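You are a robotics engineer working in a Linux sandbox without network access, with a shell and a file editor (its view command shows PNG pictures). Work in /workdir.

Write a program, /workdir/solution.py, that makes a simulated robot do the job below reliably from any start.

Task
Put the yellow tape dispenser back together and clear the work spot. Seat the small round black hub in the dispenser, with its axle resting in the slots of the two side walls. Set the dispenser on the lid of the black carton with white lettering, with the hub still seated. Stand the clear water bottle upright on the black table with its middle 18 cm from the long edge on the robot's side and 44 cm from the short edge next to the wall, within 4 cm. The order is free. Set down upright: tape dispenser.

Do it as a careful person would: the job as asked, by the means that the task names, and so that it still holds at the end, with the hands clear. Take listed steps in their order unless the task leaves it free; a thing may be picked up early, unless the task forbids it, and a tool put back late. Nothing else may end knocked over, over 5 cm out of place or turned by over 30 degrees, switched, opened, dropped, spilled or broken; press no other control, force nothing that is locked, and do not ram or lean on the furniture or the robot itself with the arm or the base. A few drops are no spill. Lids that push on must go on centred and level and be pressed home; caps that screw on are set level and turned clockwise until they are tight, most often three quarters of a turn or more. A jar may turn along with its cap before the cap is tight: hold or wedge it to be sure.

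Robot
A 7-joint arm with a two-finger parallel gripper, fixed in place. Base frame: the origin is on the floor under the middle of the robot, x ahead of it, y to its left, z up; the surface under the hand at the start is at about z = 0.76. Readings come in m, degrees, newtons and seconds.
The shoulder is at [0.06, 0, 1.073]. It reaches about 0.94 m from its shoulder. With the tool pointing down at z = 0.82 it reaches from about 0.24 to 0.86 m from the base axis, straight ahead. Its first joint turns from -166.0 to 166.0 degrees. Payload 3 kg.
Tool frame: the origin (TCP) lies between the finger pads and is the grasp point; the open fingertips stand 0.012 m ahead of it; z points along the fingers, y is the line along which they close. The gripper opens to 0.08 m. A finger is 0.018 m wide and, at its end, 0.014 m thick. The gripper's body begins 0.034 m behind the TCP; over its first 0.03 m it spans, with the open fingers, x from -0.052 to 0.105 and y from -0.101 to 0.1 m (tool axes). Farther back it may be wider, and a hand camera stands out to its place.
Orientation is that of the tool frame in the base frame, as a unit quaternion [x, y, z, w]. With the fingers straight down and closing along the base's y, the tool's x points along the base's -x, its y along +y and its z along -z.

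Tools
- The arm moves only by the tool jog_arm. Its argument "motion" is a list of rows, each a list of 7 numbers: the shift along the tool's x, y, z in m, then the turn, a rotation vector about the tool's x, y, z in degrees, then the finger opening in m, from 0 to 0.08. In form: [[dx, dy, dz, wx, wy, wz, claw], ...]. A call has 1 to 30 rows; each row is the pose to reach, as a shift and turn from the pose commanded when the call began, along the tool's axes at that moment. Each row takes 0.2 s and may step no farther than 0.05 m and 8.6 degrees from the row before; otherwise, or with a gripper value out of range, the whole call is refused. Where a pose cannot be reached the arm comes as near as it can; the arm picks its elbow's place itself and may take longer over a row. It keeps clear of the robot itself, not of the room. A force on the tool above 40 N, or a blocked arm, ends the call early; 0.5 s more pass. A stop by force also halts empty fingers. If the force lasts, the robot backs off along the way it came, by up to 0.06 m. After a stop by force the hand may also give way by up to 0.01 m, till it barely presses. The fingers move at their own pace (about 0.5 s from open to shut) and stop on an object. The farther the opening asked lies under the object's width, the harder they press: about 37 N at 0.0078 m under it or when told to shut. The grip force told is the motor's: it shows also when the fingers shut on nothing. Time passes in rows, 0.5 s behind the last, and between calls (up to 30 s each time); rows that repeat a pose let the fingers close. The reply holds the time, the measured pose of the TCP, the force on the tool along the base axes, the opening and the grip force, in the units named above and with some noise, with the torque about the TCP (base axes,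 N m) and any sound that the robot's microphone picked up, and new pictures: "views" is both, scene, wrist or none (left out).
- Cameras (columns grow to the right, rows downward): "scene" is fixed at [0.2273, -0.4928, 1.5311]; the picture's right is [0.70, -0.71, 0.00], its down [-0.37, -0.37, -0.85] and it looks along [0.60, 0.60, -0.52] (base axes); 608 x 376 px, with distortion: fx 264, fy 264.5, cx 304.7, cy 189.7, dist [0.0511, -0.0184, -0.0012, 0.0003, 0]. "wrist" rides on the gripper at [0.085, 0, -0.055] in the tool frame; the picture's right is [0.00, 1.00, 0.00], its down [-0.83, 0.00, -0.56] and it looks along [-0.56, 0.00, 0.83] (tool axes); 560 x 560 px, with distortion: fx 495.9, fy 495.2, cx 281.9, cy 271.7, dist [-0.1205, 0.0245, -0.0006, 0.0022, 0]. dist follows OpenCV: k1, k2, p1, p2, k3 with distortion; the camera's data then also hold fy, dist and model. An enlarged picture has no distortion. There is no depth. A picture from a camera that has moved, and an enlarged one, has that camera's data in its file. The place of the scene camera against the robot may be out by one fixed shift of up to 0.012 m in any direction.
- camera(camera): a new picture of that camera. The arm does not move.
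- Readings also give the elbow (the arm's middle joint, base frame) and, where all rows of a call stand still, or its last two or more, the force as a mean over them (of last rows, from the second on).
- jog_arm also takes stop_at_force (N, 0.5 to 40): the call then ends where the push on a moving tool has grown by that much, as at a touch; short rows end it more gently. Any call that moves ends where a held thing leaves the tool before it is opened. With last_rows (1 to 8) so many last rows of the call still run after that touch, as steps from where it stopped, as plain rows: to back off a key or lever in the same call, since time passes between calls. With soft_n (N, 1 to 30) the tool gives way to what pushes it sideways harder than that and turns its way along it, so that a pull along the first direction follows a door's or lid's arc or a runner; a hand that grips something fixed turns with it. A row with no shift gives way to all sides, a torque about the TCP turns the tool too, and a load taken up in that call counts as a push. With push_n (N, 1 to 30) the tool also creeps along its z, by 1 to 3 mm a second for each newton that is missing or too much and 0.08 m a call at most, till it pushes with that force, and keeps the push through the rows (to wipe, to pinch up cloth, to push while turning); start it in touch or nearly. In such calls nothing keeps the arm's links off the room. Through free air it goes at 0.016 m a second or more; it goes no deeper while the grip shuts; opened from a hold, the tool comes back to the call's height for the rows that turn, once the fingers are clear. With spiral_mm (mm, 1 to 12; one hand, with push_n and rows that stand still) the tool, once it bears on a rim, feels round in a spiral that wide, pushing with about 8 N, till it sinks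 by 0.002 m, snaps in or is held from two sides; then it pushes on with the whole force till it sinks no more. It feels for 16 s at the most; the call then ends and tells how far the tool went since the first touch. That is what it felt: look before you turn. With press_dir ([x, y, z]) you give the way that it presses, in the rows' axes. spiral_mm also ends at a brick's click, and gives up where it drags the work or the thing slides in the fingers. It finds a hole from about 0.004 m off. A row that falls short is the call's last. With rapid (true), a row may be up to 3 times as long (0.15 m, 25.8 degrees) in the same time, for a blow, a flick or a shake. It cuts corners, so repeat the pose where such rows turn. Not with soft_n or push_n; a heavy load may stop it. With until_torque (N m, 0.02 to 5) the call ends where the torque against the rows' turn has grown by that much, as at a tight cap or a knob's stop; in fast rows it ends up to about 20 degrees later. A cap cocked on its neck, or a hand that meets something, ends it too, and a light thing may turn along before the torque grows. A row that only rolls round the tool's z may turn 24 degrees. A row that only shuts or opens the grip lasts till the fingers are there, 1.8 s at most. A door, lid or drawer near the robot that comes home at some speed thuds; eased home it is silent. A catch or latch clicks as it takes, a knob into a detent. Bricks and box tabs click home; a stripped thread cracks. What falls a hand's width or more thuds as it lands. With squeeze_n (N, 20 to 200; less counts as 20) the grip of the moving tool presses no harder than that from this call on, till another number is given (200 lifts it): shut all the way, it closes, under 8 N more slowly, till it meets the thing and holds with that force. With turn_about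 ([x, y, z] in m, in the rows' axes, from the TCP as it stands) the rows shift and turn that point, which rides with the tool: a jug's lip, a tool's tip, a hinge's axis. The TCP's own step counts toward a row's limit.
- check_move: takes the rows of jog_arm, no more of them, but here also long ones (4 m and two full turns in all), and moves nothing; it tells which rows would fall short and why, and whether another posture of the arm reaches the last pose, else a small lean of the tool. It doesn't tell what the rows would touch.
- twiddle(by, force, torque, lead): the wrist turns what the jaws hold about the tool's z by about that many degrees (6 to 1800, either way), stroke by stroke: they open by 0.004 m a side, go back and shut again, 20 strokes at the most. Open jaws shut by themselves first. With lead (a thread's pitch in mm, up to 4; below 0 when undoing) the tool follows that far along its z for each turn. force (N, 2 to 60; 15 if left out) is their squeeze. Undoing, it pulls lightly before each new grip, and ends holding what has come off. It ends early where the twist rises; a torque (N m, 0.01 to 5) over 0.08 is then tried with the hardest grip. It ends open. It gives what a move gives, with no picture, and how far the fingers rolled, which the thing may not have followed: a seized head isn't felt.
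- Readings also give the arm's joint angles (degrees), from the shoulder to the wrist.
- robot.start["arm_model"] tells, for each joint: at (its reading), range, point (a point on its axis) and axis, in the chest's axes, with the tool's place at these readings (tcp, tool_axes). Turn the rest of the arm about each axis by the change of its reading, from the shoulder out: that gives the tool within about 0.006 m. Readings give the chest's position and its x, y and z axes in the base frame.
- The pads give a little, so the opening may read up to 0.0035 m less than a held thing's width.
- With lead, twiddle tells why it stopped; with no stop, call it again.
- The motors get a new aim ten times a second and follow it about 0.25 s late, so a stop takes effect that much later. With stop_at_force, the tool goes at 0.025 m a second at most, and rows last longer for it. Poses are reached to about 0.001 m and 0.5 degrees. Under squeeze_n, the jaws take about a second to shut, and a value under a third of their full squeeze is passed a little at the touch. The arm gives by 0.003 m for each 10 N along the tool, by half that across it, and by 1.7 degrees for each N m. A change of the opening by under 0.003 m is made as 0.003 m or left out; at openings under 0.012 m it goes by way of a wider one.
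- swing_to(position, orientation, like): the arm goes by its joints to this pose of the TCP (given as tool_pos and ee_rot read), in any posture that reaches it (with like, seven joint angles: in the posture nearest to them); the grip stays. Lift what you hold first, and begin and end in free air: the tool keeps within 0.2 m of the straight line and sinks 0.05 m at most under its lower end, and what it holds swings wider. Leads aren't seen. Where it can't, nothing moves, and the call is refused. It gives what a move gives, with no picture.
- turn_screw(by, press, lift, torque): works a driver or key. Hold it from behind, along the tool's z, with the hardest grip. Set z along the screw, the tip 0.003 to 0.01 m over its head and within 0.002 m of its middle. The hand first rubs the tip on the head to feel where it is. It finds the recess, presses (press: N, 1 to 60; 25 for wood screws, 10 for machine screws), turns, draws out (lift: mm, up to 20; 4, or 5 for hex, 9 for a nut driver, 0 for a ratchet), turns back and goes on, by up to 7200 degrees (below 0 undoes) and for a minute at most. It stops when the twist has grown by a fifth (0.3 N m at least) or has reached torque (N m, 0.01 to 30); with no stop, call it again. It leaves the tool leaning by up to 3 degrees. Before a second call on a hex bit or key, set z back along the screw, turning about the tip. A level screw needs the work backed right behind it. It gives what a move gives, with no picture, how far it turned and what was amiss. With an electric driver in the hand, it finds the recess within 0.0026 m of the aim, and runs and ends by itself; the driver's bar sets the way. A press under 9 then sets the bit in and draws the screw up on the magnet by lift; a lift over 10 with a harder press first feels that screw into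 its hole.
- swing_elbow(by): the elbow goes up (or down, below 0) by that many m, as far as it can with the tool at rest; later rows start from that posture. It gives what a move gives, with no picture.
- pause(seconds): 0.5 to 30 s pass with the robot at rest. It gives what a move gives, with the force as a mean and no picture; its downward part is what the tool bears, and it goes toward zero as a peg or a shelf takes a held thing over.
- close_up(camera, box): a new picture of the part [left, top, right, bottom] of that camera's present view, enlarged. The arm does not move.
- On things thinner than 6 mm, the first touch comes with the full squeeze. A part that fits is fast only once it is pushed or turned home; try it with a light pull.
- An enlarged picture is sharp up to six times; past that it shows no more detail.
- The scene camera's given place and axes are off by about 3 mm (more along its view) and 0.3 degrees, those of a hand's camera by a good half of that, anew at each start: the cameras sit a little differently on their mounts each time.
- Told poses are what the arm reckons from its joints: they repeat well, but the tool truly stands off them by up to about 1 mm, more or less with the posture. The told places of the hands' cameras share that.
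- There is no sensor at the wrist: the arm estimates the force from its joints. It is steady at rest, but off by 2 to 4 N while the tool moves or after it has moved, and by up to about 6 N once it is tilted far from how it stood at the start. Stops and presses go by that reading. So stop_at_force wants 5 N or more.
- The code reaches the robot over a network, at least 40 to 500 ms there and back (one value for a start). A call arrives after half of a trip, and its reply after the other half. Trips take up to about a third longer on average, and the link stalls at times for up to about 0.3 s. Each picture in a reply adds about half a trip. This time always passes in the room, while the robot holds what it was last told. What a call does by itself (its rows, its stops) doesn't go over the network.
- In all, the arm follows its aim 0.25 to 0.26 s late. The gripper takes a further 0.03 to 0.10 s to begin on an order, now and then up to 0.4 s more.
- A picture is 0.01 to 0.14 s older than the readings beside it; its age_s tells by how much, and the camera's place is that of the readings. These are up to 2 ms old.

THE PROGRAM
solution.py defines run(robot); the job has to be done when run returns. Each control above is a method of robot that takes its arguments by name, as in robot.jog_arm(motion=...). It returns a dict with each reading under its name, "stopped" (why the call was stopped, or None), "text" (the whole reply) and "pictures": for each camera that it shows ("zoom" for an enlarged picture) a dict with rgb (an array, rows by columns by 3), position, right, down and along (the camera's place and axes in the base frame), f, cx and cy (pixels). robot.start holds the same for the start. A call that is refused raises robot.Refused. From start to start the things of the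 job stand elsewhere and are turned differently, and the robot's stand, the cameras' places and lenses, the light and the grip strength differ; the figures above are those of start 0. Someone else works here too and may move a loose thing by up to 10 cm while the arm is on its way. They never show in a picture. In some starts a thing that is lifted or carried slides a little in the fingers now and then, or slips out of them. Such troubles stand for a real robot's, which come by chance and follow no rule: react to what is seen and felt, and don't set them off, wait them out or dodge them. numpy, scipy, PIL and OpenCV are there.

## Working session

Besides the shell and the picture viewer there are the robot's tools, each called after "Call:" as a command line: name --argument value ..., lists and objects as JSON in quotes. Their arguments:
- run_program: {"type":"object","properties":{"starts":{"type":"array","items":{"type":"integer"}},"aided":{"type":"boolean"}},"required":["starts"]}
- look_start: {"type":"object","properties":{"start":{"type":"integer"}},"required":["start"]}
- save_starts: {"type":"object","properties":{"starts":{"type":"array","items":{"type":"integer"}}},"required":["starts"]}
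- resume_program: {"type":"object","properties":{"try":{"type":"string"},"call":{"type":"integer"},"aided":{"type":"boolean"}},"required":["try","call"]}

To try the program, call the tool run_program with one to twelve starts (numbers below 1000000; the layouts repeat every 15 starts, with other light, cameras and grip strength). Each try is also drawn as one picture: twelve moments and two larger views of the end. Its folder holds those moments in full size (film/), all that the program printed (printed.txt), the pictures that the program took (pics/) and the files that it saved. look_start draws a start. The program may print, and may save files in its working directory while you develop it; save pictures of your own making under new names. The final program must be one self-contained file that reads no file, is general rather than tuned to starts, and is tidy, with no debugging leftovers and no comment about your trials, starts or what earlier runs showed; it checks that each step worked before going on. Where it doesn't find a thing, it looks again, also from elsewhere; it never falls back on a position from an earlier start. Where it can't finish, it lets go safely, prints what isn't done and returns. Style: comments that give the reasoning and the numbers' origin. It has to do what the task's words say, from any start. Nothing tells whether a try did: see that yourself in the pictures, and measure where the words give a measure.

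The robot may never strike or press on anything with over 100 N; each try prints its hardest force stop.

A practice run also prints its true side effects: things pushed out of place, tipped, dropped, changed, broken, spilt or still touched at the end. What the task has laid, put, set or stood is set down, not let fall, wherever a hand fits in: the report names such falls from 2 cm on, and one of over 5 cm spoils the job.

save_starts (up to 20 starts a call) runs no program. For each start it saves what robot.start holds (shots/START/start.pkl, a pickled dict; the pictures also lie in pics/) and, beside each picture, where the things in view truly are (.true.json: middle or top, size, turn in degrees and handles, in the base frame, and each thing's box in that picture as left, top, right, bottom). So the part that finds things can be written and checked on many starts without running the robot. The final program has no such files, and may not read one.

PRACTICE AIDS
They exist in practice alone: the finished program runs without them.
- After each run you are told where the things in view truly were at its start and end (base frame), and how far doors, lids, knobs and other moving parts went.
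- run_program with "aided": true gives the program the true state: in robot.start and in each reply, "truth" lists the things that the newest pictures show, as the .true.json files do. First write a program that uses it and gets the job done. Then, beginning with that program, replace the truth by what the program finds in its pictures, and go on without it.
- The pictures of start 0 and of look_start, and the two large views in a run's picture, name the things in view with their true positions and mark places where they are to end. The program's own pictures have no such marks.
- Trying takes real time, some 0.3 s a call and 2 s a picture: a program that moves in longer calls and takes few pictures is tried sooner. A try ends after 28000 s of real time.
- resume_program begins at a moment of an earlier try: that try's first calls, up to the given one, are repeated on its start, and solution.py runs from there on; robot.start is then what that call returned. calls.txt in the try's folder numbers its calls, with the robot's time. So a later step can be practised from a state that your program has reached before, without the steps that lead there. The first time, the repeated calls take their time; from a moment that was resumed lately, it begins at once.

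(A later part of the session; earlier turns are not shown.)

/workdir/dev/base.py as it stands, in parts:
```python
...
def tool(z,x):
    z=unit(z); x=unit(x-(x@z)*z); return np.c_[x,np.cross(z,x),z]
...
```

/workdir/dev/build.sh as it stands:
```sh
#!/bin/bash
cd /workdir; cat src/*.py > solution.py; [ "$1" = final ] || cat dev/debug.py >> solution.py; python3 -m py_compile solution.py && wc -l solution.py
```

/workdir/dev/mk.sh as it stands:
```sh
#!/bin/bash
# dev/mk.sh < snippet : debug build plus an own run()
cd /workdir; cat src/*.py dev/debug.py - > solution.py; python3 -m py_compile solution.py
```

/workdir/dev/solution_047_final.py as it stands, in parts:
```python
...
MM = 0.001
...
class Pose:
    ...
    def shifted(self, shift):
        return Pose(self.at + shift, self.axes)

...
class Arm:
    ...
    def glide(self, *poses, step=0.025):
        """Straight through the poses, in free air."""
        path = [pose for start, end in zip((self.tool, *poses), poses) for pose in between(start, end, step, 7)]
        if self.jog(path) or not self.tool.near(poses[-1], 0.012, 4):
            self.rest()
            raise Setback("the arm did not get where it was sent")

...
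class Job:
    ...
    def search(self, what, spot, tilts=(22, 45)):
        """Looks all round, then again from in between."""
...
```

```bash
cd /workdir; for s in 121 124; do echo == $s; cut -c1-190 runs/048_start$s/log.txt; done
```

```text
== 121
[   0.0 #0] > survey
[  25.9 #18]   find_lid [ 720.5  494.8 1033.6] az-0.2 zt0.0@132 | true [0.719, 0.498, 1.034] 90.0 None  shares[0.84, 0.3, 0.43, 0.86, 0.84, 0.74]
[  25.9 #18]   survey None  
[  25.9 #18] > calibrate
[  30.4 #20]   find_hub [ 564.9 -117.4  781.1] az-1.5 zt13.6@30 | true [0.565, -0.115, 0.781] 120.0 13  shares[0.93, 0.93, 0.92]
[  44.9 #28]   calibrate None   shares[0.93, 0.98, 0.97, 0.97, 0.96, 0.96]
[  52.3 #31]   find_dispenser [841.2  97.8 759.8] az-173.3 zt0.0@-63 | true [0.842, 0.099, 0.811] -83.0 0  shares[0.59, 0.89, 0.4, 0.68, 0.08]
[  55.3 #33]   find_hub [ 564.  -115.2  781.1] az-0.7 zt13.5@30 | true [0.565, -0.115, 0.781] 120.0 13  shares[0.96, 0.95, 0.96]
[  55.3 #33] > bring_to_work_spot
[  64.9 #38]   refit Dispenser [841.1  98.7 759.8] az-173.3 zt0.0@-99 shares[0.93]
[  66.9 #40]   refit Dispenser [841.   98.7 759.9] az-173.3 zt0.0@-135 shares[1.0]
[  75.7 #46]   feel False  | q[   7   60    0   64    0   56 -180] gap 0.0801 F[ 1.2 -1.3  2.1] z 0.8120
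[  75.7 #46]   approach [841.1  98.7 759.9] az-173.3 zt0.0@-135  
[  78.9 #48]   clasp None  | q[   7   60    0   64    0   56 -179] gap 0.0668 F[ 1.  -0.9  1.6] z 0.8120
[  95.5 #58]    stopped: stopped in row 15: the force on the tool changed by as much as was asked; the commanded pose now lies on the r [0.2, 0.1, -4.6] 0.0668
[  96.6 #59]   feel True  | q[ -22   30  -12  120   12   31 -188] gap 0.0668 F[-0.6  0.7 -3.4] z 0.8119
[ 102.0 #62]   bring_to_work_spot None  
[ 108.9 #65]   find_dispenser [ 556.5 -336.   760.3] az146.3 zt0.0@105 | true [0.559, -0.335, 0.811] -124.0 0  shares[0.96, 0.67, 0.9, 0.39, 0.11]
[ 112.8 #67]   find_hub [ 564.2 -115.5  781.1] az-0.7 zt13.5@30 | true [0.565, -0.115, 0.781] 120.0 13  shares[0.96, 0.95, 0.96]
[ 112.8 #67] > take_hub
[ 129.4 #78]   feel False  | q[-20  26   4 134 129  29  17] gap 0.0788 F[-0.2 -2.5  1.3] z 0.7859 shares[0.93, 0.95]
[ 129.4 #78]   approach [ 564.8 -114.8  781.2] az-0.7 zt13.0@30  
[ 132.6 #80]   clasp None  | q[-20  26   4 134 129  29  17] gap 0.0738 F[-0.3 -2.5  1.5] z 0.7859
[ 134.7 #81]   take_hub None  
[ 134.7 #81] > seat_hub
[ 143.8 #85]   hub_in_hand [-1.7  0.8  5.5] az90.3 zt121.4@0   shares[0.98, 0.98, 0.98]
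[ 143.8 #85]   refit Dispenser [ 557.4 -336.1  759.7] az146.2 zt0.0@82 shares[0.93]
[ 146.8 #87]   hub_in_hand [-1.7  0.8  5.8] az90.3 zt121.8@0   shares[0.98, 0.98, 0.98]
[ 146.8 #87]   refit Dispenser [ 556.9 -336.1  759.7] az146.3 zt0.0@77 shares[0.97]
[ 146.8 #87]   aim_at_slots [ 584.  -357.6  835.9] az-123.4 zt148.2@57 | true [0.559, -0.335, 0.811] -124.0 0  shares[0.94]
[ 159.2 #95]    stopped: stopped in row 20: the force on the tool changed by as much as was asked; the commanded pose now lies on the r [3.5, 0.2, 2.6] 0.0738
[ 160.3 #96]   feel True  | q[ -51   37   11  103   33   50 -122] gap 0.0738 F[3.8 0.1 2.7] z 0.8373
[ 164.5 #99]   seat_hub None  
[ 169.9 #102]   find_dispenser [ 556.1 -337.3  760.1] az145.5 zt0.0@86 | true [0.558, -0.337, 0.811] -125.0 0  shares[0.92, 0.68, 0.92]
[ 175.7 #105]   find_hub_in_dispenser [-33.8  -0.3  74.2] az-89.7 zt89.3@91 | true [0.587, -0.355, 0.833] -34.0 90  shares[0.38, 0.32, 0.98, 0.54, 0.54, 0.29]
[ 182.7 #108]   find_lid [ 718.9  495.8 1033.1] az-0.1 zt0.0@130 | true [0.719, 0.498, 1.034] 90.0 None  shares[0.86, 0.32, 0.39, 0.88, 0.86, 0.88]
[ 182.7 #108] > bring_to_lid
[ 192.2 #113]   refit Dispenser [ 557.9 -337.7  760.2] az145.4 zt0.0@85 shares[0.99]
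[ 194.2 #115]   refit Dispenser [ 559.2 -338.   760.2] az145.5 zt0.0@103 shares[1.0]
[ 203.0 #121]   feel False  | q[ -34   29    0  128    0    7 -180] gap 0.0777 F[ 0.4 -1.6  1.8] z 0.8113
[ 203.0 #121]   approach [ 556.7 -336.4  760.2] az145.5 zt0.0@103  
[ 206.2 #123]   clasp None  | q[ -33   29   -1  128    0    7 -179] gap 0.0672 F[-0.7 -3.   0.4] z 0.8113
[ 228.0 #136]    stopped: stopped in row 14: the force on the tool changed by as much as was asked; the commanded pose now lies on the r [0.7, -2.4, -2.7] 0.0672
[ 229.2 #137]   feel True  | q[  20   46   29   58  -21   65 -180] gap 0.0672 F[ 2.6 -1.  -4.4] z 1.0853
[ 233.7 #140]   bring_to_lid None  
[ 240.5 #143]   find_dispenser [ 709.   495.7 1033. ] az-135.1 zt0.0@134 | true [0.709, 0.497, 1.085] -45.0 0  shares[0.89, 0.41, 0.18]
[ 244.1 #145]   find_hub_in_dispenser [-36.2  -0.5  72.8] az-89.8 zt89.8@90 | true [0.734, 0.52, 1.107] 46.0 90  shares[0.27, 0.33, 0.66, 0.39, 0.39, 0.23]
[ 247.4 #147]   find_bottle [721.7 310.  992.1] az0.0 zt0.0@165 | true [0.722, 0.311, 0.878] 38.0 0  shares[0.92, 0.12, 0.0, 0.04]
[ 247.4 #147] > move_bottle
[ 254.2 #151]   refit Bottle [721.2 310.6 991.9] az0.0 zt0.0@109 shares[1.0]
[ 256.2 #153]   refit Bottle [721.3 310.9 991.7] az0.0 zt0.0@-120 shares[1.0]
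[ 265.0 #159]   feel False  | q[14 32  6 90 39 52 86] gap 0.0791 F[ 0.2 -1.4  0.7] z 0.9896
[ 265.0 #159]   approach [721.3 310.9 991.7] az0.0 zt0.0@-120  
[ 270.6 #161]   clasp None  | q[14 32  6 90 39 52 86] gap 0.0304 F[ 0.3 -1.3  0.7] z 0.9895
[ 272.0 #162]    stopped: stopped in row 3: the held thing left the tool; the commanded pose is now the measured one [2.0, -2.0, 0.3] 0.0189
[ 272.0 #162] !! SETBACK what was held has slipped out of the fingers
[ 272.0 #162] > recover
[ 276.6 #165]   recover None  
[ 281.9 #168]   find_bottle [721.3 309.4 992. ] az0.0 zt0.0@80 | true [0.721, 0.311, 0.878] 39.0 0  shares[0.92, 0.13, 0.08, 0.0, 0.33]
[ 281.9 #168] > move_bottle
[ 288.6 #172]   refit Bottle [720.5 310.7 991.7] az-0.1 zt0.0@97 shares[1.0]
[ 290.6 #174]   refit Bottle [720.3 311.6 991.7] az-0.1 zt0.0@-65 shares[1.0]
[ 297.3 #178]   feel False  | q[   7   37   14   82   30   63 -101] gap 0.0801 F[ 1.8 -1.9  0.3] z 0.9905
[ 297.3 #178]   approach [720.3 311.6 991.7] az-0.1 zt0.0@-65  
[ 302.7 #180]   clasp None  | q[   7   37   14   82   30   63 -101] gap 0.0308 F[ 2.  -1.8  2.9] z 0.9905
[ 307.1 #183]    stopped: stopped in row 4: the held thing left the tool; the commanded pose is now the measured one [1.2, -0.6, 0.4] 0.0115
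[ 307.1 #183] !! SETBACK what was held has slipped out of the fingers
[ 307.1 #183] > recover
[ 312.1 #186]   recover None  
[ 317.7 #189]   find_bottle [647.2 272.6 992. ] az-0.0 zt0.0@103 | true [0.648, 0.274, 0.878] 38.0 0  shares[1.0, 0.04, 0.0, 0.02]
[ 317.7 #189] > move_bottle
[ 325.3 #193]   refit Bottle [647.1 273.5 992.1] az0.0 zt0.0@118 shares[0.98]
[ 327.3 #195]   refit Bottle [647.4 273.3 992.1] az0.0 zt0.0@144 shares[1.0]
[ 339.1 #204]   feel False  | q[ 20  22   5 102  -2  57 -79] gap 0.0801 F[ 1.1 -0.4  1.7] z 0.9902
[ 339.1 #204]   approach [647.4 273.3 992.1] az0.0 zt0.0@144  
[ 344.7 #206]   clasp None  | q[ 20  22   5 101  -2  58 -79] gap 0.0311 F[ 2.  -1.   0.6] z 0.9899
[ 346.3 #207]    stopped: stopped in row 3: the held thing left the tool; the commanded pose is now the measured one [-0.2, -2.4, -0.1] 0.0231
[ 346.3 #207] !! SETBACK what was held has slipped out of the fingers
[ 346.3 #207] > recover
[ 351.2 #210]   recover None  
[ 354.8 #212]   find_bottle [647.  272.5 992. ] az0.0 zt0.0@121 | true [0.647, 0.273, 0.878] 37.0 0  shares[1.0, 0.0]
[ 354.8 #212] > move_bottle
[ 361.6 #216]   refit Bottle [646.5 273.  992.1] az-0.0 zt0.0@121 shares[0.98]
[ 363.7 #218]   refit Bottle [646.6 273.3 992.2] az-0.0 zt0.0@-130 shares[1.0]
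[ 375.3 #227]   feel False  | q[ 21  22   4 102  -2  57 -79] gap 0.0801 F[ 1.7 -0.8  2.3] z 0.9896
[ 375.3 #227]   approach [646.6 273.3 992.2] az-0.0 zt0.0@-130  
[ 380.7 #229]   clasp None  | q[ 21  22   5 102  -2  57 -79] gap 0.0311 F[ 0.3 -1.6  1.9] z 0.9896
[ 392.7 #237]    stopped: stopped in row 13: the force on the tool changed by as much as was asked; the commanded pose now lies on the r [-0.1, -0.5, 3.7] 0.0311
[ 393.9 #238]   feel True  | q[ 20 -24   4 156   2  47 -83] gap 0.0311 F[ 0.  -0.6  3.5] z 0.9897
[ 398.9 #241]   move_bottle None  
[ 402.5 #243]   find_bottle [401.8 151.5 992.1] az0.0 zt0.0@111 | true [0.402, 0.152, 0.878] 36.0 0  shares[1.0]
[ 407.3 #246]   find_dispenser [ 708.9  495.6 1032.8] az-135.1 zt0.0@133 | true [0.709, 0.497, 1.085] -45.0 0  shares[0.9, 0.43, 0.15]
[ 410.9 #248]   find_hub_in_dispenser [-36.2  -0.5  72.8] az-89.6 zt89.6@91 | true [0.734, 0.52, 1.107] 46.0 90  shares[0.3, 0.28, 0.64, 0.38, 0.38, 0.24]
[ 415.9 #251]   find_bottle [401.6 151.4 992.1] az0.0 zt0.0@113 | true [0.402, 0.152, 0.878] 36.0 0  shares[1.0]
[ 415.9 #251] end mount [1.55 1.05 0.89] [-0.1  -0.11 -0.06] goal [0.40108631 0.15420367 0.76      ]
== 124
[   0.0 #0] > survey
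[  26.9 #20]   find_lid [ 768.1  545.9 1034.7] az0.1 zt0.0@137 | true [0.769, 0.548, 1.034] 90.0 None  shares[0.8, 0.23, 0.52, 0.89, 0.87, 0.88]
[  26.9 #20]   survey None  
[  26.9 #20] > calibrate
[  33.5 #23]   find_hub [614.9 -64.6 781.2] az-0.6 zt12.7@31 | true [0.615, -0.065, 0.781] 120.0 13  shares[0.93, 0.91, 0.93]
[  46.9 #31]   calibrate None   shares[0.83, 0.99, 0.93, 0.92, 0.83, 0.95]
[  53.9 #34]   find_dispenser [890.4 -69.3 760.2] az155.9 zt0.0@-100 | true [0.891, -0.069, 0.811] -114.0 0  shares[0.97, 0.97, 0.46, 0.33, 0.07]
[  57.8 #37]   find_hub [615.6 -65.1 781.2] az0.0 zt13.0@31 | true [0.615, -0.065, 0.781] 120.0 13  shares[0.95, 0.95, 0.95]
[  57.8 #37] > bring_to_work_spot
[  66.3 #42]   refit Dispenser [891.2 -69.7 760.1] az155.9 zt0.0@-173 shares[0.94]
[  68.1 #44]   refit Dispenser [891.8 -70.  760.1] az156.0 zt0.0@171 shares[1.0]
[  78.8 #53]   feel False  | q[  -4   67    0   54   -6   48 -156] gap 0.08 F[-1.3 -1.   0.4] z 0.8102
[  78.8 #53]   approach [890.4 -69.4 760.1] az156.0 zt0.0@171  
[  81.8 #55]   clasp None  | q[  -4   67    0   54   -6   48 -156] gap 0.0676 F[-0.2  0.8  1.2] z 0.8102
[  87.3 #59]    sunk 2.8 z [ 0.672 -0.203  0.861]
[  94.0 #63]    stopped: stopped in row 14: the force on the tool changed by as much as was asked; the commanded pose now lies on the r [-1.3, 1.3, -5.0] 0.0667
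[  95.0 #64]   feel True  | q[ -27   29    0  127   -1   13 -179] gap 0.0667 F[-1.   0.9 -6.1] z 0.8128
[  99.3 #67]   bring_to_work_spot None  
[ 105.8 #70]   find_dispenser [ 599.6 -263.7  760.6] az153.8 zt0.0@148 | true [0.6, -0.264, 0.811] -116.0 0  shares[0.94, 0.68, 0.25, 0.41, 0.09]
[ 109.7 #72]   find_hub [615.3 -65.1 781.2] az-0.7 zt13.1@31 | true [0.615, -0.065, 0.781] 120.0 13  shares[0.96, 0.95, 0.95]
[ 109.7 #72] > take_hub
[ 129.9 #89]   feel False  | q[  12   32  -11  128 -115   38  -35] gap 0.0787 F[-2.1  1.5  4.8] z 0.7848 shares[0.95, 0.93]
[ 129.9 #89]   approach [615.  -65.3 781.5] az-0.7 zt12.9@31  
[ 133.0 #91]   clasp None  | q[  12   32  -11  128 -114   39  -35] gap 0.0738 F[-1.1 -1.5  2.9] z 0.7848
[ 134.9 #92]   take_hub None  
[ 134.9 #92] > seat_hub
[ 141.3 #96]   hub_in_hand [-1.5  0.3  4.8] az90.4 zt121.8@0   shares[0.98, 0.98, 0.98]
[ 141.3 #96]   refit Dispenser [ 599.8 -264.6  760.1] az153.9 zt0.0@146 shares[0.94]
[ 144.1 #98]   hub_in_hand [-1.4 -0.1  4.7] az90.2 zt121.9@0   shares[0.99, 0.99, 0.99]
[ 144.1 #98]   refit Dispenser [ 599.5 -264.8  760.1] az153.8 zt0.0@157 shares[1.0]
[ 144.1 #98]   aim_at_slots [ 628.7 -281.4  835.5] az-115.8 zt148.1@64 | true [0.6, -0.264, 0.811] -116.0 0  shares[0.95]
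[ 153.1 #103]    stopped: stopped in row 21: the force on the tool changed by as much as was asked; the commanded pose now lies on the r [-2.0, -0.3, 1.9] 0.0738
[ 154.2 #104]   feel True  | q[ -42   37   10  103   34   50 -122] gap 0.0738 F[-2.1  0.5  2.5] z 0.8372
[ 157.9 #107]   seat_hub None  
[ 163.0 #110]   find_dispenser [ 599.8 -265.   760.5] az152.9 zt0.0@136 | true [0.6, -0.265, 0.811] -117.0 0  shares[0.91, 0.68, 0.91]
[ 168.3 #113]   find_hub_in_dispenser [-33.8  -0.6  74.2] az90.1 zt90.2@90 | true [0.63, -0.279, 0.833] -26.0 90  shares[0.51, 0.25, 1.0, 0.27, 0.56, 0.56]
[ 174.9 #116]   find_lid [ 769.1  545.8 1035.2] az-0.0 zt0.0@140 | true [0.769, 0.548, 1.034] 90.0 None  shares[0.7, 0.31, 0.39, 0.89, 0.63, 0.87]
[ 174.9 #116] > bring_to_lid
[ 184.8 #122]   refit Dispenser [ 600.  -265.3  760.9] az152.9 zt0.0@-174 shares[0.98]
[ 186.6 #124]   refit Dispenser [ 603.5 -267.6  760.7] az153.0 zt0.0@171 shares[1.0]
[ 197.3 #133]   feel False  | q[ -27   30    0  129   -5    1 -175] gap 0.0778 F[-1.9  0.4  1.1] z 0.8140
[ 197.3 #133]   approach [ 599.6 -265.5  760.7] az153.0 zt0.0@171  
[ 200.4 #135]   clasp None  | q[ -28   30    1  129   -6    1 -175] gap 0.0667 F[-2.3 -1.7  3.4] z 0.8139
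[ 204.8 #138]    sunk 2.2 z [ 0.622 -0.124  0.949]
[ 206.6 #139]    sunk 5.9 z [ 0.64  -0.03   1.012]
[ 220.8 #148]    stopped: stopped in row 13: the force on the tool changed by as much as was asked; the commanded pose now lies on the r [-1.6, -0.2, -3.6] 0.0629
[ 221.9 #149]   feel True  | q[  24   46   21   54  -21   60 -135] gap 0.0629 F[-2.1 -0.4 -4.5] z 1.1054
[ 223.8 #150]    (moved tape hub [0.782 0.477 1.112] -> [0.782 0.492 1.107] 0.0 90 )
[ 226.5 #152]   bring_to_lid None  
[ 232.0 #155]   find_dispenser [ 748.   489.8 1034.3] az179.7 zt0.0@180 | true [0.749, 0.491, 1.085] -90.0 0  shares[0.86, 0.42, 0.08, 0.1, 0.14]
[ 235.1 #157]   find_hub_in_dispenser [-32.4   0.   74.3] az90.4 zt90.3@91 | true [0.782, 0.491, 1.107] 0.0 90  shares[0.38, 0.29, 0.84, 0.54, 0.47, 0.3]
[ 237.9 #159]   find_bottle [772.6 360.4 992. ] az0.0 zt0.0@-48 | true [0.772, 0.361, 0.878] 38.0 0  shares[1.0, 0.12, 0.0, 0.0]
[ 237.9 #159] > move_bottle
[ 244.1 #163]   refit Bottle [771.5 360.1 991.7] az-0.1 zt0.0@86 shares[1.0]
[ 245.8 #165]   refit Bottle [771.2 361.  991.6] az-0.1 zt0.0@-134 shares[1.0]
[ 256.6 #174]   feel False  | q[ 13  46  13  69  29  56 -84] gap 0.0794 F[-1.2  0.   1.5] z 0.9893
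[ 256.6 #174]   approach [771.2 361.  991.6] az-0.1 zt0.0@-134  
[ 260.6 #176]   clasp None  | q[ 13  46  13  69  29  56 -84] gap 0.0304 F[-1.3 -0.1  1.5] z 0.9894
[ 262.0 #177]    stopped: stopped in row 3: the held thing left the tool; the commanded pose is now the measured one [-1.2, -1.4, -0.5] 0.0143
[ 262.0 #177] !! SETBACK what was held has slipped out of the fingers
[ 262.0 #177] > recover
[ 266.7 #180]   recover None  
[ 269.6 #182]   find_bottle [773.5 360.6 991.9] az0.0 zt0.0@42 | true [0.773, 0.361, 0.878] 39.0 0  shares[0.98, 0.13, 0.0, 0.35]
[ 269.6 #182] > move_bottle
[ 275.4 #186]   refit Bottle [772.4 360.7 991.6] az-0.0 zt0.0@72 shares[1.0]
[ 277.2 #188]   refit Bottle [772.3 361.9 991.8] az-0.1 zt0.0@-100 shares[1.0]
[ 283.5 #192]   feel False  | q[ 13  46  12  69  29  56 -84] gap 0.08 F[-0.5 -1.7  0.9] z 0.9896
[ 283.5 #192]   approach [772.3 361.9 991.8] az-0.1 zt0.0@-100  
[ 287.7 #194]   clasp None  | q[ 13  46  12  69  29  56 -84] gap 0.0304 F[-0.6 -1.7  1. ] z 0.9896
[ 300.3 #203]    stopped: stopped in row 12: the force on the tool changed by as much as was asked; the commanded pose now lies on the r [-1.3, -0.9, 1.7] 0.0304
[ 301.3 #204]   feel True  | q[   2  -10   15  145   48   55 -121] gap 0.0304 F[-1.4 -0.9  1.1] z 0.9900
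[ 306.2 #207]   move_bottle None  
[ 310.0 #209]   find_bottle [454.2 199.3 992. ] az0.0 zt0.0@146 | true [0.453, 0.2, 0.878] 54.0 0  shares[1.0]
[ 313.5 #212]   find_dispenser [ 748.4  489.8 1034.3] az179.8 zt0.0@180 | true [0.749, 0.491, 1.085] -90.0 0  shares[0.84, 0.45, 0.35, 0.13, 0.18]
[ 315.9 #214]   find_hub_in_dispenser [-32.4  -0.   74.3] az90.4 zt90.3@91 | true [0.782, 0.491, 1.107] 0.0 90  shares[0.39, 0.24, 0.91, 0.48, 0.45, 0.3]
[ 319.8 #217]   find_bottle [454.1 199.4 992. ] az-0.0 zt0.0@135 | true [0.453, 0.2, 0.878] 54.0 0  shares[1.0]
[ 319.8 #217] end mount [-0.71  0.07  0.63] [ 0.08 -0.08  0.06] goal [0.452 0.202 0.76 ]
```

```bash
cd /workdir; cat > solution.py <<'EOF'
def run(robot):
    s = robot.start
    print(s.get("text", "")[:900])
    for t in s.get("truth") or []:
        if "tape" in t["name"]:
            print(t)
    r = robot.camera(camera="wrist")
    for t in r.get("truth") or []:
        if "tape" in t["name"]:
            print(t)
EOF
```

```text
(no output)
```

Call:
resume_program --try "047_start124" --call 134 --aided true

```text
start 124: the program ran to its end; ended at 198 s after 1 calls; force stops 0; side effects: dispenser tipped; dispenser was dropped, not set down; tape dispenser was let fall 12 cm into its place; picture: runs/049_start124/film.png
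truly, at the start (base frame, m): tape hub middle [0.615, -0.065, 0.781], turned 120.0 degrees; dispenser hub seat top [0.921, -0.083, 0.796], turned -114.0 degrees; tape dispenser middle [0.891, -0.069, 0.811], turned -114.0 degrees; carton top top [0.769, 0.548, 1.034], turned 90.0 degrees; water bottle middle [0.772, 0.361, 0.878], turned 38.0 degrees; black work table top [0.66, -0.187, 0.76], turned 90.0 degrees
truly, at the end (base frame, m): tape hub middle [0.701, 0.041, 0.78], turned 42.0 degrees; dispenser hub seat top [0.675, -0.058, 0.796], turned 67.0 degrees; tape dispenser middle [0.65, -0.032, 0.794], turned 67.0 degrees; water bottle middle [0.772, 0.361, 0.878], turned 38.0 degrees; black work table top [0.66, -0.187, 0.76], turned 90.0 degrees; rear old tape scrap middle [0.703, -0.07, 0.834], turned 158.0 degrees; birthday candle pack middle [0.667, 0.158, 0.769], turned 90.0 degrees; fondant heart middle [0.924, -0.172, 0.761], turned -175.0 degrees
truly, parts that move: carton lid turns from 0 (shut) to 115 (open) degrees: -0 at the start, -0 to -0 on the way, -0 at the end
clock: 198.3
tool_pos: [0.6207, -0.1295, 0.9436]
ee_rot: [0.966, -0.194, 0.172, 0.016]
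ft_force: [-2.0, -1.5, 1.3]
ft_torque: [0.13, -0.09, 0.05]
finger_gap: 0.0
grasp_force: 19.8
joint angles: [-16.9, 9.1, 3.5, 135.2, -5.8, 15.9, -165.5]
elbow: [0.1871, -0.033, 1.3718]
joints allow a turn about the tool's z of: [330.0, -50.0]
chest position: [0.0001, 0.0, 1.0733]
chest axes: [[1.0, 0.0, 0.0], [0.0, 1.0, 0.0], [0.0, 0.0, 1.0]]
heard: thud
stopped in row 6: the held thing left the tool; the commanded pose is now the measured one
{'name': 'tape hub', 'centre': [0.701, 0.041, 0.797], 'size': [0.075, 0.075, 0.043], 'yaw': 42.0, 'tilt': 17, 'foot_top_z': [0.765, 0.829]}
{'name': 'tape dispenser', 'centre': [0.65, -0.032, 0.794], 'size': [0.081, 0.207, 0.102], 'yaw': 67.0, 'tilt': 98, 'foot_top_z': [0.747, 0.842]}
{'name': 'rear old tape scrap', 'centre': [0.703, -0.07, 0.834], 'size': [0.027, 0.016, 0.0], 'yaw': 158.0, 'tilt': 12, 'foot_top_z': [0.832, 0.835]}
{'name': 'tape hub', 'centre': [0.701, 0.041, 0.777], 'size': [0.075, 0.075, 0.043], 'yaw': 42.0, 'tilt': 2, 'foot_top_z': [0.754, 0.8]}
{'name': 'tape dispenser', 'centre': [0.65, -0.032, 0.794], 'size': [0.081, 0.207, 0.102], 'yaw': 67.0, 'tilt': 98, 'foot_top_z': [0.747, 0.842]}
{'name': 'rear old tape scrap', 'centre': [0.703, -0.07, 0.834], 'size': [0.027, 0.016, 0.0], 'yaw': 158.0, 'tilt': 12, 'foot_top_z': [0.832, 0.835]}
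```

Call:
resume_program --try "047_start124" --call 135 --aided true

```text
start 124: the program ran to its end; ended at 200 s after 1 calls; force stops 0; side effects: dispenser was dropped, not set down; tape dispenser was let fall 10 cm into its place; picture: runs/050_start124/film.png
truly, at the start (base frame, m): tape hub middle [0.615, -0.065, 0.781], turned 120.0 degrees; dispenser hub seat top [0.921, -0.083, 0.796], turned -114.0 degrees; tape dispenser middle [0.891, -0.069, 0.811], turned -114.0 degrees; carton top top [0.769, 0.548, 1.034], turned 90.0 degrees; water bottle middle [0.772, 0.361, 0.878], turned 38.0 degrees; black work table top [0.66, -0.187, 0.76], turned 90.0 degrees
truly, at the end (base frame, m): tape hub middle [0.649, -0.156, 0.833], turned -24.0 degrees; dispenser hub seat top [0.649, -0.157, 0.796], turned -114.0 degrees; tape dispenser middle [0.618, -0.143, 0.811], turned -114.0 degrees; water bottle middle [0.772, 0.361, 0.878], turned 38.0 degrees; black work table top [0.66, -0.187, 0.76], turned 90.0 degrees; front old tape scrap middle [0.598, -0.094, 0.788], turned -24.0 degrees; rear old tape scrap middle [0.662, -0.202, 0.79], turned 156.0 degrees; torn wrapper middle [0.721, 0.063, 0.76], its own corners [[0.741, 0.027, 0.76], [0.729, 0.104, 0.76], [0.701, 0.1, 0.761], [0.713, 0.023, 0.76]], 100% lying open; birthday candle pack middle [0.667, 0.158, 0.769], turned 90.0 degrees; fondant heart middle [0.924, -0.172, 0.761], turned -175.0 degrees
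clock: 200.4
tool_pos: [0.6199, -0.1327, 0.9412]
ee_rot: [0.966, -0.193, 0.174, 0.016]
ft_force: [-1.4, -1.1, 0.5]
mean force: [-1.46, -1.31, 0.53]
ft_torque: [0.1, -0.12, 0.02]
finger_gap: 0.0239
grasp_force: 0.2
joint angles: [-17.1, 9.4, 3.4, 135.3, -5.6, 15.3, -166.1]
elbow: [0.188, -0.0341, 1.371]
joints allow a turn about the tool's z of: [330.0, -80.0]
chest position: [0.0001, 0.0, 1.0733]
chest axes: [[1.0, 0.0, 0.0], [0.0, 1.0, 0.0], [0.0, 0.0, 1.0]]
{'name': 'tape hub', 'centre': [0.649, -0.156, 0.833], 'size': [0.075, 0.075, 0.043], 'yaw': -24.0, 'tilt': 90, 'foot_top_z': [0.78, 0.885]}
{'name': 'tape dispenser', 'centre': [0.618, -0.143, 0.811], 'size': [0.081, 0.207, 0.102], 'yaw': -114.0, 'tilt': 0, 'foot_top_z': [0.76, 0.861]}
{'name': 'rear old tape scrap', 'centre': [0.662, -0.202, 0.79], 'size': [0.027, 0.016, 0.0], 'yaw': 156.0, 'tilt': 86, 'foot_top_z': [0.782, 0.798]}
{'name': 'tape hub', 'centre': [0.649, -0.156, 0.833], 'size': [0.075, 0.075, 0.043], 'yaw': -24.0, 'tilt': 90, 'foot_top_z': [0.78, 0.885]}
{'name': 'tape dispenser', 'centre': [0.618, -0.143, 0.811], 'size': [0.081, 0.207, 0.102], 'yaw': -114.0, 'tilt': 0, 'foot_top_z': [0.76, 0.861]}
{'name': 'front old tape scrap', 'centre': [0.598, -0.094, 0.788], 'size': [0.027, 0.016, 0.0], 'yaw': -24.0, 'tilt': 86, 'foot_top_z': [0.78, 0.796]}
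{'name': 'rear old tape scrap', 'centre': [0.662, -0.202, 0.79], 'size': [0.027, 0.016, 0.0], 'yaw': 156.0, 'tilt': 86, 'foot_top_z': [0.782, 0.798]}
```

Call:
resume_program --try "047_start124" --call 133 --aided true

```text
start 124: the program ran to its end; ended at 197 s after 1 calls; force stops 0; side effects: dispenser is still touched; picture: runs/051_start124/film.png
truly, at the start (base frame, m): tape hub middle [0.615, -0.065, 0.781], turned 120.0 degrees; dispenser hub seat top [0.921, -0.083, 0.796], turned -114.0 degrees; tape dispenser middle [0.891, -0.069, 0.811], turned -114.0 degrees; carton top top [0.769, 0.548, 1.034], turned 90.0 degrees; water bottle middle [0.772, 0.361, 0.878], turned 38.0 degrees; black work table top [0.66, -0.187, 0.76], turned 90.0 degrees
truly, at the end (base frame, m): tape hub middle [0.639, -0.233, 0.905], turned -27.0 degrees; tape dispenser middle [0.609, -0.219, 0.883], turned -116.0 degrees; water bottle middle [0.772, 0.361, 0.878], turned 38.0 degrees; rear old tape scrap middle [0.649, -0.28, 0.862], turned 154.0 degrees; fondant heart middle [0.924, -0.172, 0.761], turned -175.0 degrees; birthday candle pack middle [0.667, 0.158, 0.769], turned 90.0 degrees
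truly, parts that move: carton lid turns from 0 (shut) to 115 (open) degrees: -0 at the start, -0 to -0 on the way, -0 at the end
clock: 196.6
tool_pos: [0.6032, -0.2174, 0.8852]
ee_rot: [0.96, -0.22, 0.172, 0.033]
ft_force: [-1.6, -0.2, -9.7]
ft_torque: [-0.1, -0.28, 0.01]
finger_gap: 0.067
grasp_force: 25.2
joint angles: [-22.8, 18.0, 0.5, 133.6, -4.2, 8.2, -172.3]
elbow: [0.2231, -0.067, 1.3478]
joints allow a turn about the tool's z of: [340.0, -80.0]
chest position: [0.0003, -0.0001, 1.0733]
chest axes: [[1.0, 0.0, -0.0002], [0.0, 1.0, 0.0001], [0.0002, -0.0001, 1.0]]
{'name': 'tape hub', 'centre': [0.639, -0.234, 0.905], 'size': [0.075, 0.075, 0.043], 'yaw': -27.0, 'tilt': 90, 'foot_top_z': [0.857, 0.953]}
{'name': 'tape dispenser', 'centre': [0.608, -0.22, 0.883], 'size': [0.081, 0.207, 0.102], 'yaw': -116.0, 'tilt': 0, 'foot_top_z': [0.832, 0.934]}
{'name': 'rear old tape scrap', 'centre': [0.649, -0.281, 0.862], 'size': [0.027, 0.016, 0.0], 'yaw': 154.0, 'tilt': 87, 'foot_top_z': [0.854, 0.87]}
{'name': 'brown tape roll', 'centre': [0.595, -0.57, 0.772], 'size': [0.106, 0.106, 0.024], 'yaw': 110.0, 'tilt': 0, 'foot_top_z': [0.76, 0.784]}
{'name': 'tape hub', 'centre': [0.639, -0.233, 0.905], 'size': [0.075, 0.075, 0.043], 'yaw': -27.0, 'tilt': 90, 'foot_top_z': [0.857, 0.953]}
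{'name': 'tape dispenser', 'centre': [0.608, -0.219, 0.883], 'size': [0.081, 0.207, 0.102], 'yaw': -116.0, 'tilt': 0, 'foot_top_z': [0.832, 0.934]}
{'name': 'rear old tape scrap', 'centre': [0.649, -0.28, 0.862], 'size': [0.027, 0.016, 0.0], 'yaw': 154.0, 'tilt': 87, 'foot_top_z': [0.854, 0.87]}
```

```bash
cd /workdir; dev/build.sh; cat dev/drop.sh; head -40 dev/inject.py; head -60 dev/inject3.py
```

```text
1689 solution.py
#!/bin/bash
# dev/drop.sh du dv dz : from 022_start46 call 92, drop the hub at that offset from the seat, then recover
cd /workdir; dev/mk.sh <<EE
def run(robot):
    job=Job(robot); arm=job.arm; arm.opening=0
    arm.mount_error=np.r_[np.array([-0.64,0.18,-1.61])*MM,np.radians([0.08,0.37,0.08])]
    d=Pose([.5579,-.3365,.76],turn(Z,146)); job.keep('dispenser',d)
    arm.glide(arm.tool.shifted(MM*($1*d.x+$2*d.y+($3-85)*Z)))
    arm.rest(); arm.jog([arm.tool]*4,[0.08]*4); arm.rest(); arm.glide(arm.tool.shifted(0.1*Z))
    job.survey(); job.hub_taken=True; job.fallen.add('hub'); job.hub=Pose(d(Dispenser.SEAT))
    def work():
        f=job.find_lid
        def stop(): raise SystemExit
        job.find_lid=stop
        try: return job.work_on_dispenser()
        except SystemExit: return True
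    print(job.persist(work,6))
EE
_DISP={0:(.795,-.095),1:(.843,.099),2:(.948,-.049),3:(.648,-.637),4:(.891,-.069),5:(.876,.024),6:(.873,.135),7:(.894,.193),8:(.85,.151),9:(.909,-.08),10:(.896,.192),11:(.521,-.618),12:(.898,-.059),13:(.843,.169),14:(.877,.022)}
def _layout(robot):
    c=[t for t in robot.start['truth'] if t['name']=='tape dispenser'][0]['centre']
    h=[t for t in robot.start['truth'] if t['name']=='tape hub'][0]['centre']
    k=min(_DISP,key=lambda k:np.linalg.norm(np.subtract(_DISP[k],c[:2])))
    return k
def hub_trouble(job,tilt,drop,shift=(0,0,0)):
    take=job.take_hub; done=[]
    def take_hub(grip):
        take(grip)
        if done: return
        done.append(1); arm=job.arm; at=job.way_back[0].at+shift
        if tilt is None: arm.glide(arm.tool.shifted((drop-0.08)*Z))
        else:
            best=None
            for az in range(0,360,20):
                axle=heading(az); hub=Pose(np.r_[at[:2],TABLE_Z+0.0375+drop],turn(np.cross(axle,Z),tilt)@axes_from(axle,np.cross(axle,Z)))
                tool=hub@Pose(HUB_IN_HAND.at,axes_from(HUB_IN_HAND.z,Y)).inverse(); c=job.room.reach(tool)[1]
                if best is None or c<best[0]: best=c,tool
            arm.travel(best[1].shifted(0.08*Z)); arm.glide(best[1],step=0.01)
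        arm.rest(); _p('INJECT hub',tilt,drop); arm.load,arm.load_width=NO_LOAD,None; arm.jog([arm.tool]*4,[0.08]*4); arm.rest()
        if drop<0.03: arm.glide(backed(arm.tool,0.07))
        raise Setback('injected')
    job.take_hub=take_hub
def bottle_trouble(job,tilt,az,share):
    convey=job.convey; done=[]
    def c(path):
        if done or job.held[0]!='bottle': return convey(path)
        done.append(1); arm=job.arm; convey(path[:max(1,int(len(path)*share))])
        cap=arm.tool@job.held[1]; foot=Pose(cap(-Bottle.TO_FOOT*Z))
        tool=foot.shifted(-0.015*Z*(tilt>0))@Pose(np.zeros(3),turn(np.cross(Z,heading(az)),tilt))@foot.inverse()@arm.tool
        arm.glide(tool); arm.rest(); _p('INJECT bottle',tilt,az); arm.load,arm.load_width=NO_LOAD,None; arm.jog([arm.tool]*4,[0.08]*4); arm.rest(); arm.glide(backed(arm.tool,0.07))
        raise Setback('injected')
    job.convey=c
def run(robot):
    job=Job(robot); k=_layout(robot); _p('layout',k)
    H={0:(0,0.002),1:(-25,0.004),2:(25,0.004),4:(None,0.06),6:(None,0.14),7:(0,0.05),8:(-15,0.03),9:(0,0.002)}
    B={0:(25,-90,1),1:(25,0,1),2:(25,-135,0.5),4:(0,0,0.5),6:(25,180,0.6),7:(25,-60,0.4),8:(25,45,0.9),9:(25,-100,0.1)}
    hub_trouble(job,*H[k]); bottle_trouble(job,*B[k]); job.run()
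def run(robot):
    job=Job(robot); arm=job.arm; arm.glide(arm.tool.shifted(0.1*Z)); job.survey(); b=job.find_bottle()
    start = Pose(b.at, axes_from(b.z * [1, 1, 0], Z))
    grip=min((cap_grip(90,c) for c in (1,-1)),key=lambda g:job.room.reach(start@g,['bottle'])[1])
    b=job.approach("bottle", lambda pose: Pose(pose.at, start.axes) @ grip, partial(refit, Bottle))
    arm.clasp(20,0.026,0.035); t0=arm.tool
    for a in range(15,91,15):
        L=Bottle.TO_FOOT
        arm.glide(t0.shifted(L*(np.cos(np.radians(a))-1)*start.z+(L*np.sin(np.radians(a))-0.025*a/90)*Z),step=0.012); arm.rest(); arm.look()
        t=_TRUTH['water bottle']; _p('ARC',a,arm.tool.at.round(3),t.get('centre'),t.get('tilt'),arm.gap,arm.force)
    arm.glide(arm.tool.shifted(0.04*Z)); arm.rest(); arm.look(); t=_TRUTH['water bottle']; _p('TOP',arm.tool.at.round(3),t.get('centre'),t.get('tilt'),arm.gap,arm.force)
```

Call:
resume_program --try "047_start124" --call 135 --aided true

```text
start 124: the program ran to its end; ended at 518 s after 201 calls; force stops 0; side effects: dispenser was dropped, not set down; tape dispenser was let fall 10 cm into its place; picture: runs/052_start124/film.png
truly, at the start (base frame, m): tape hub middle [0.615, -0.065, 0.781], turned 120.0 degrees; dispenser hub seat top [0.921, -0.083, 0.796], turned -114.0 degrees; tape dispenser middle [0.891, -0.069, 0.811], turned -114.0 degrees; carton top top [0.769, 0.548, 1.034], turned 90.0 degrees; water bottle middle [0.772, 0.361, 0.878], turned 38.0 degrees; black work table top [0.66, -0.187, 0.76], turned 90.0 degrees
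truly, at the end (base frame, m): tape hub middle [0.649, -0.156, 0.833], turned -24.0 degrees; dispenser hub seat top [0.649, -0.157, 0.796], turned -114.0 degrees; tape dispenser middle [0.618, -0.143, 0.811], turned -114.0 degrees; water bottle middle [0.772, 0.361, 0.878], turned 38.0 degrees; black work table top [0.66, -0.187, 0.76], turned 90.0 degrees; brown tape roll middle [0.595, -0.57, 0.772], turned 110.0 degrees; clear tape roll middle [0.61, -0.7, 0.772], turned 110.0 degrees; large purple rag middle [0.765, -0.589, 0.774], its own corners [[0.801, -0.423, 0.775], [0.672, -0.599, 0.76], [0.751, -0.74, 0.767], [0.837, -0.588, 0.766]], 31% lying open; spare flowered rag middle [0.813, -0.471, 0.767], its own corners [[0.827, -0.329, 0.761], [0.755, -0.479, 0.762], [0.792, -0.609, 0.762], [0.845, -0.456, 0.785]], 41% lying open; rear old tape scrap middle [0.662, -0.202, 0.79], turned 156.0 degrees
truly, parts that move: carton lid turns from 0 (shut) to 115 (open) degrees: -0 at the start, -0 to -0 on the way, -0 at the end
Setback: the hub is not to be seen
Setback: the hub is not to be seen
Setback: the hub is not to be seen
Setback: the hub is not to be seen
Not done: the dispenser does not stand on the lid with its hub seated.
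Not done: the bottle does not stand at its place.
```

```bash
cd /workdir; dev/mk.sh <<'EOF'
def run(robot):
    job=Job(robot); arm=job.arm
    arm.mount_error=np.r_[np.array([-0.71,0.07,0.63])*MM,np.radians([0.08,-0.08,0.06])]
    arm.glide(arm.tool.shifted(0.1*Z))
    job.hub_taken=True; job.calibrate=lambda: None
    job.run()
EOF
```

```text
(no output)
```

Call:
resume_program --try "047_start124" --call 135 --aided true

```text
start 124: the program ran to its end; ended at 388 s after 125 calls; force stops 0; side effects: none; picture: runs/053_start124/film.png
truly, at the start (base frame, m): tape hub middle [0.615, -0.065, 0.781], turned 120.0 degrees; dispenser hub seat top [0.921, -0.083, 0.796], turned -114.0 degrees; tape dispenser middle [0.891, -0.069, 0.811], turned -114.0 degrees; carton top top [0.769, 0.548, 1.034], turned 90.0 degrees; water bottle middle [0.772, 0.361, 0.878], turned 38.0 degrees; black work table top [0.66, -0.187, 0.76], turned 90.0 degrees
truly, at the end (base frame, m): tape hub middle [0.782, 0.491, 1.107], turned -2.0 degrees; dispenser hub seat top [0.782, 0.49, 1.07], turned -90.0 degrees; tape dispenser middle [0.749, 0.49, 1.085], turned -90.0 degrees; water bottle middle [0.453, 0.202, 0.878], turned 53.0 degrees; black work table top [0.66, -0.187, 0.76], turned 90.0 degrees; bottle cap middle [0.453, 0.202, 0.991], turned 53.0 degrees; bucket lid middle [0.456, 0.453, 1.038], turned 90.0 degrees
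truly, parts that move: carton lid turns from 0 (shut) to 115 (open) degrees: -0 at the start, -0 to -0 on the way, -0 at the end
Setback: what was held has slipped out of the fingers
```

```bash
cd /workdir; cat > dev/slips.py <<'EOF'
import glob,re,os
rows=[];n=0;cnt={}
for d in sorted(glob.glob('runs/0[2-9]*')):
    f=d+'/log.txt'
    if not os.path.exists(f): continue
    L=open(f).read().splitlines()
    if any('INJECT' in l for l in L): continue
    tr={}
    if os.path.exists(d+'/trace.txt'):
        for l in open(d+'/trace.txt'):
            tr[int(l.split()[0])]=l
    n+=1; phase=None
    for i,l in enumerate(L):
        m=re.search(r'> (\w+)',l)
        if m and '] >' in l:
            if m.group(1)!='recover': phase=m.group(1); cnt[phase]=cnt.get(phase,0)+1
        if 'SETBACK' in l and ('slip' in l or 'slid' in l):
            k=int(re.search(r'#(\d+)',l).group(1))
            p=re.search(r'p(\[.*?\])',tr.get(k,'p[]')).group(1)
            g=[re.search(r'gap (\S+ \S+)',tr[j]).group(1) for j in (k-2,k-1,k) if j in tr]
            print(d[5:],phase,l.split('SETBACK')[1][:34],p,g)
print(n,cnt)
EOF
python3 dev/slips.py; for s in 122 123 127 128; do echo $s; cat runs/047_start$s/printed.txt; done
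```

```text
022_start47 bring_to_work_spot  what was held has slipped out of  [0.8949, -0.0489, 0.8621] ['0.0164 26.8', '0.0164 27.2', '0.0 21.0']
022_start47 stand_bottle  what was held has slipped out of  [0.7211, 0.2629, 1.0197] ['0.031 15.8', '0.031 16.0', '0.0161 0.0']
022_start48 bring_to_lid  what was held has slipped out of  [0.1809, -0.5776, 0.8537] ['0.0637 27.0', '0.0637 26.9', '0.0252 26.9']
022_start52 bring_to_lid  what was held has slipped out of  [0.7339, 0.5262, 1.14] ['0.0616 36.2', '0.06 39.0', '0.0 31.3']
022_start52 stand_bottle  what was held has slipped out of  [0.773, 0.4118, 1.0217] ['0.0304 20.1', '0.0304 0.0', '0.0 10.6']
034_start55 bring_to_lid  what was held has slipped out of  [0.6532, 0.1895, 1.1381] ['0.0636 27.9', '0.0599 24.3', '0.0 21.7']
034_start58 bring_to_work_spot  what was held has slipped out of  [0.8399, 0.1863, 0.8542] ['0.0633 33.4', '0.0633 33.2', '0.0 25.8']
040_start66 bring_to_lid  the dispenser slides in the finge [0.5255, -0.3657, 0.8426] ['0.0672 27.4', '0.0672 27.2', '0.0596 0.5']
040_start66 bring_to_lid  what was held has slipped out of  [0.5257, -0.365, 0.8683] ['0.0672 27.2', '0.0596 0.5', '0.0 20.6']
040_start66 bring_to_lid  what was held has slipped out of  [0.5386, -0.318, 0.8816] ['0.0674 26.8', '0.0674 26.9', '0.0 20.9']
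040_start66 move_bottle  what was held has slipped out of  [0.722, 0.2632, 1.0201] ['0.0311 15.9', '0.0311 16.3', '0.0179 0.2']
040_start67 bring_to_lid  the dispenser slides in the finge [0.6129, -0.2257, 0.8502] ['0.0654 41.0', '0.0654 41.1', '0.0559 2.2']
040_start67 bring_to_lid  what was held has slipped out of  [0.6122, -0.2264, 0.9087] ['0.0654 41.1', '0.0559 2.2', '0.0255 40.8']
041_start76 bring_to_lid  the dispenser slides in the finge [0.5509, -0.3303, 0.8436] ['0.0669 43.9', '0.0669 43.9', '0.0577 43.0']
041_start76 move_bottle  what was held has slipped out of  [0.6015, 0.2513, 1.0254] ['0.0304 17.6', '0.0304 17.3', '0.0184 0.1']
042_start90 bring_to_lid  what was held has slipped out of  [0.7974, -0.0856, 0.8429] ['0.0674 31.1', '0.0674 31.2', '0.0582 30.4']
042_start92 bring_to_lid  the dispenser slides in the finge [0.5247, -0.3643, 0.8403] ['0.0672 27.5', '0.0672 27.2', '0.0587 26.5']
042_start95 seat_hub  the hub has slid too far in the f [0.7656, 0.0888, 0.9678] ['0.0736 20.9', '0.0736 21.6', '0.0736 21.7']
043_start115 move_bottle  what was held has slipped out of  [0.7201, 0.3141, 1.0203] ['0.0311 20.8', '0.0311 20.4', '0.017 0.0']
048_start121 move_bottle  what was held has slipped out of  [0.7212, 0.3103, 1.0195] ['0.0304 17.8', '0.0304 17.3', '0.0189 0.0']
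048_start121 move_bottle  what was held has slipped out of  [0.6021, 0.2523, 1.0256] ['0.0308 17.6', '0.0308 17.6', '0.0115 0.0']
048_start121 move_bottle  what was held has slipped out of  [0.6476, 0.273, 1.0201] ['0.0311 17.7', '0.0311 17.9', '0.0231 0.0']
048_start124 move_bottle  what was held has slipped out of  [0.7714, 0.3611, 1.0198] ['0.0304 20.2', '0.0304 18.9', '0.0143 0.1']
053_start124 bring_to_lid  what was held has slipped out of  [0.6187, -0.1166, 0.875] ['0.067 25.0', '0.0673 0.1', '0.0 19.3']
77 {'seat_hub': 59, 'survey': 61, 'calibrate': 60, 'bring_to_lid': 62, 'stand_bottle': 9, 'bring_to_work_spot': 69, 'take_hub': 53, 'move_bottle': 55}
122
Setback: what was held has slipped out of the fingers
123
Setback: what was held has slipped out of the fingers
127
Setback: the dispenser did not come to rest at the height where it should
128
Setback: the dispenser slides in the fingers
```

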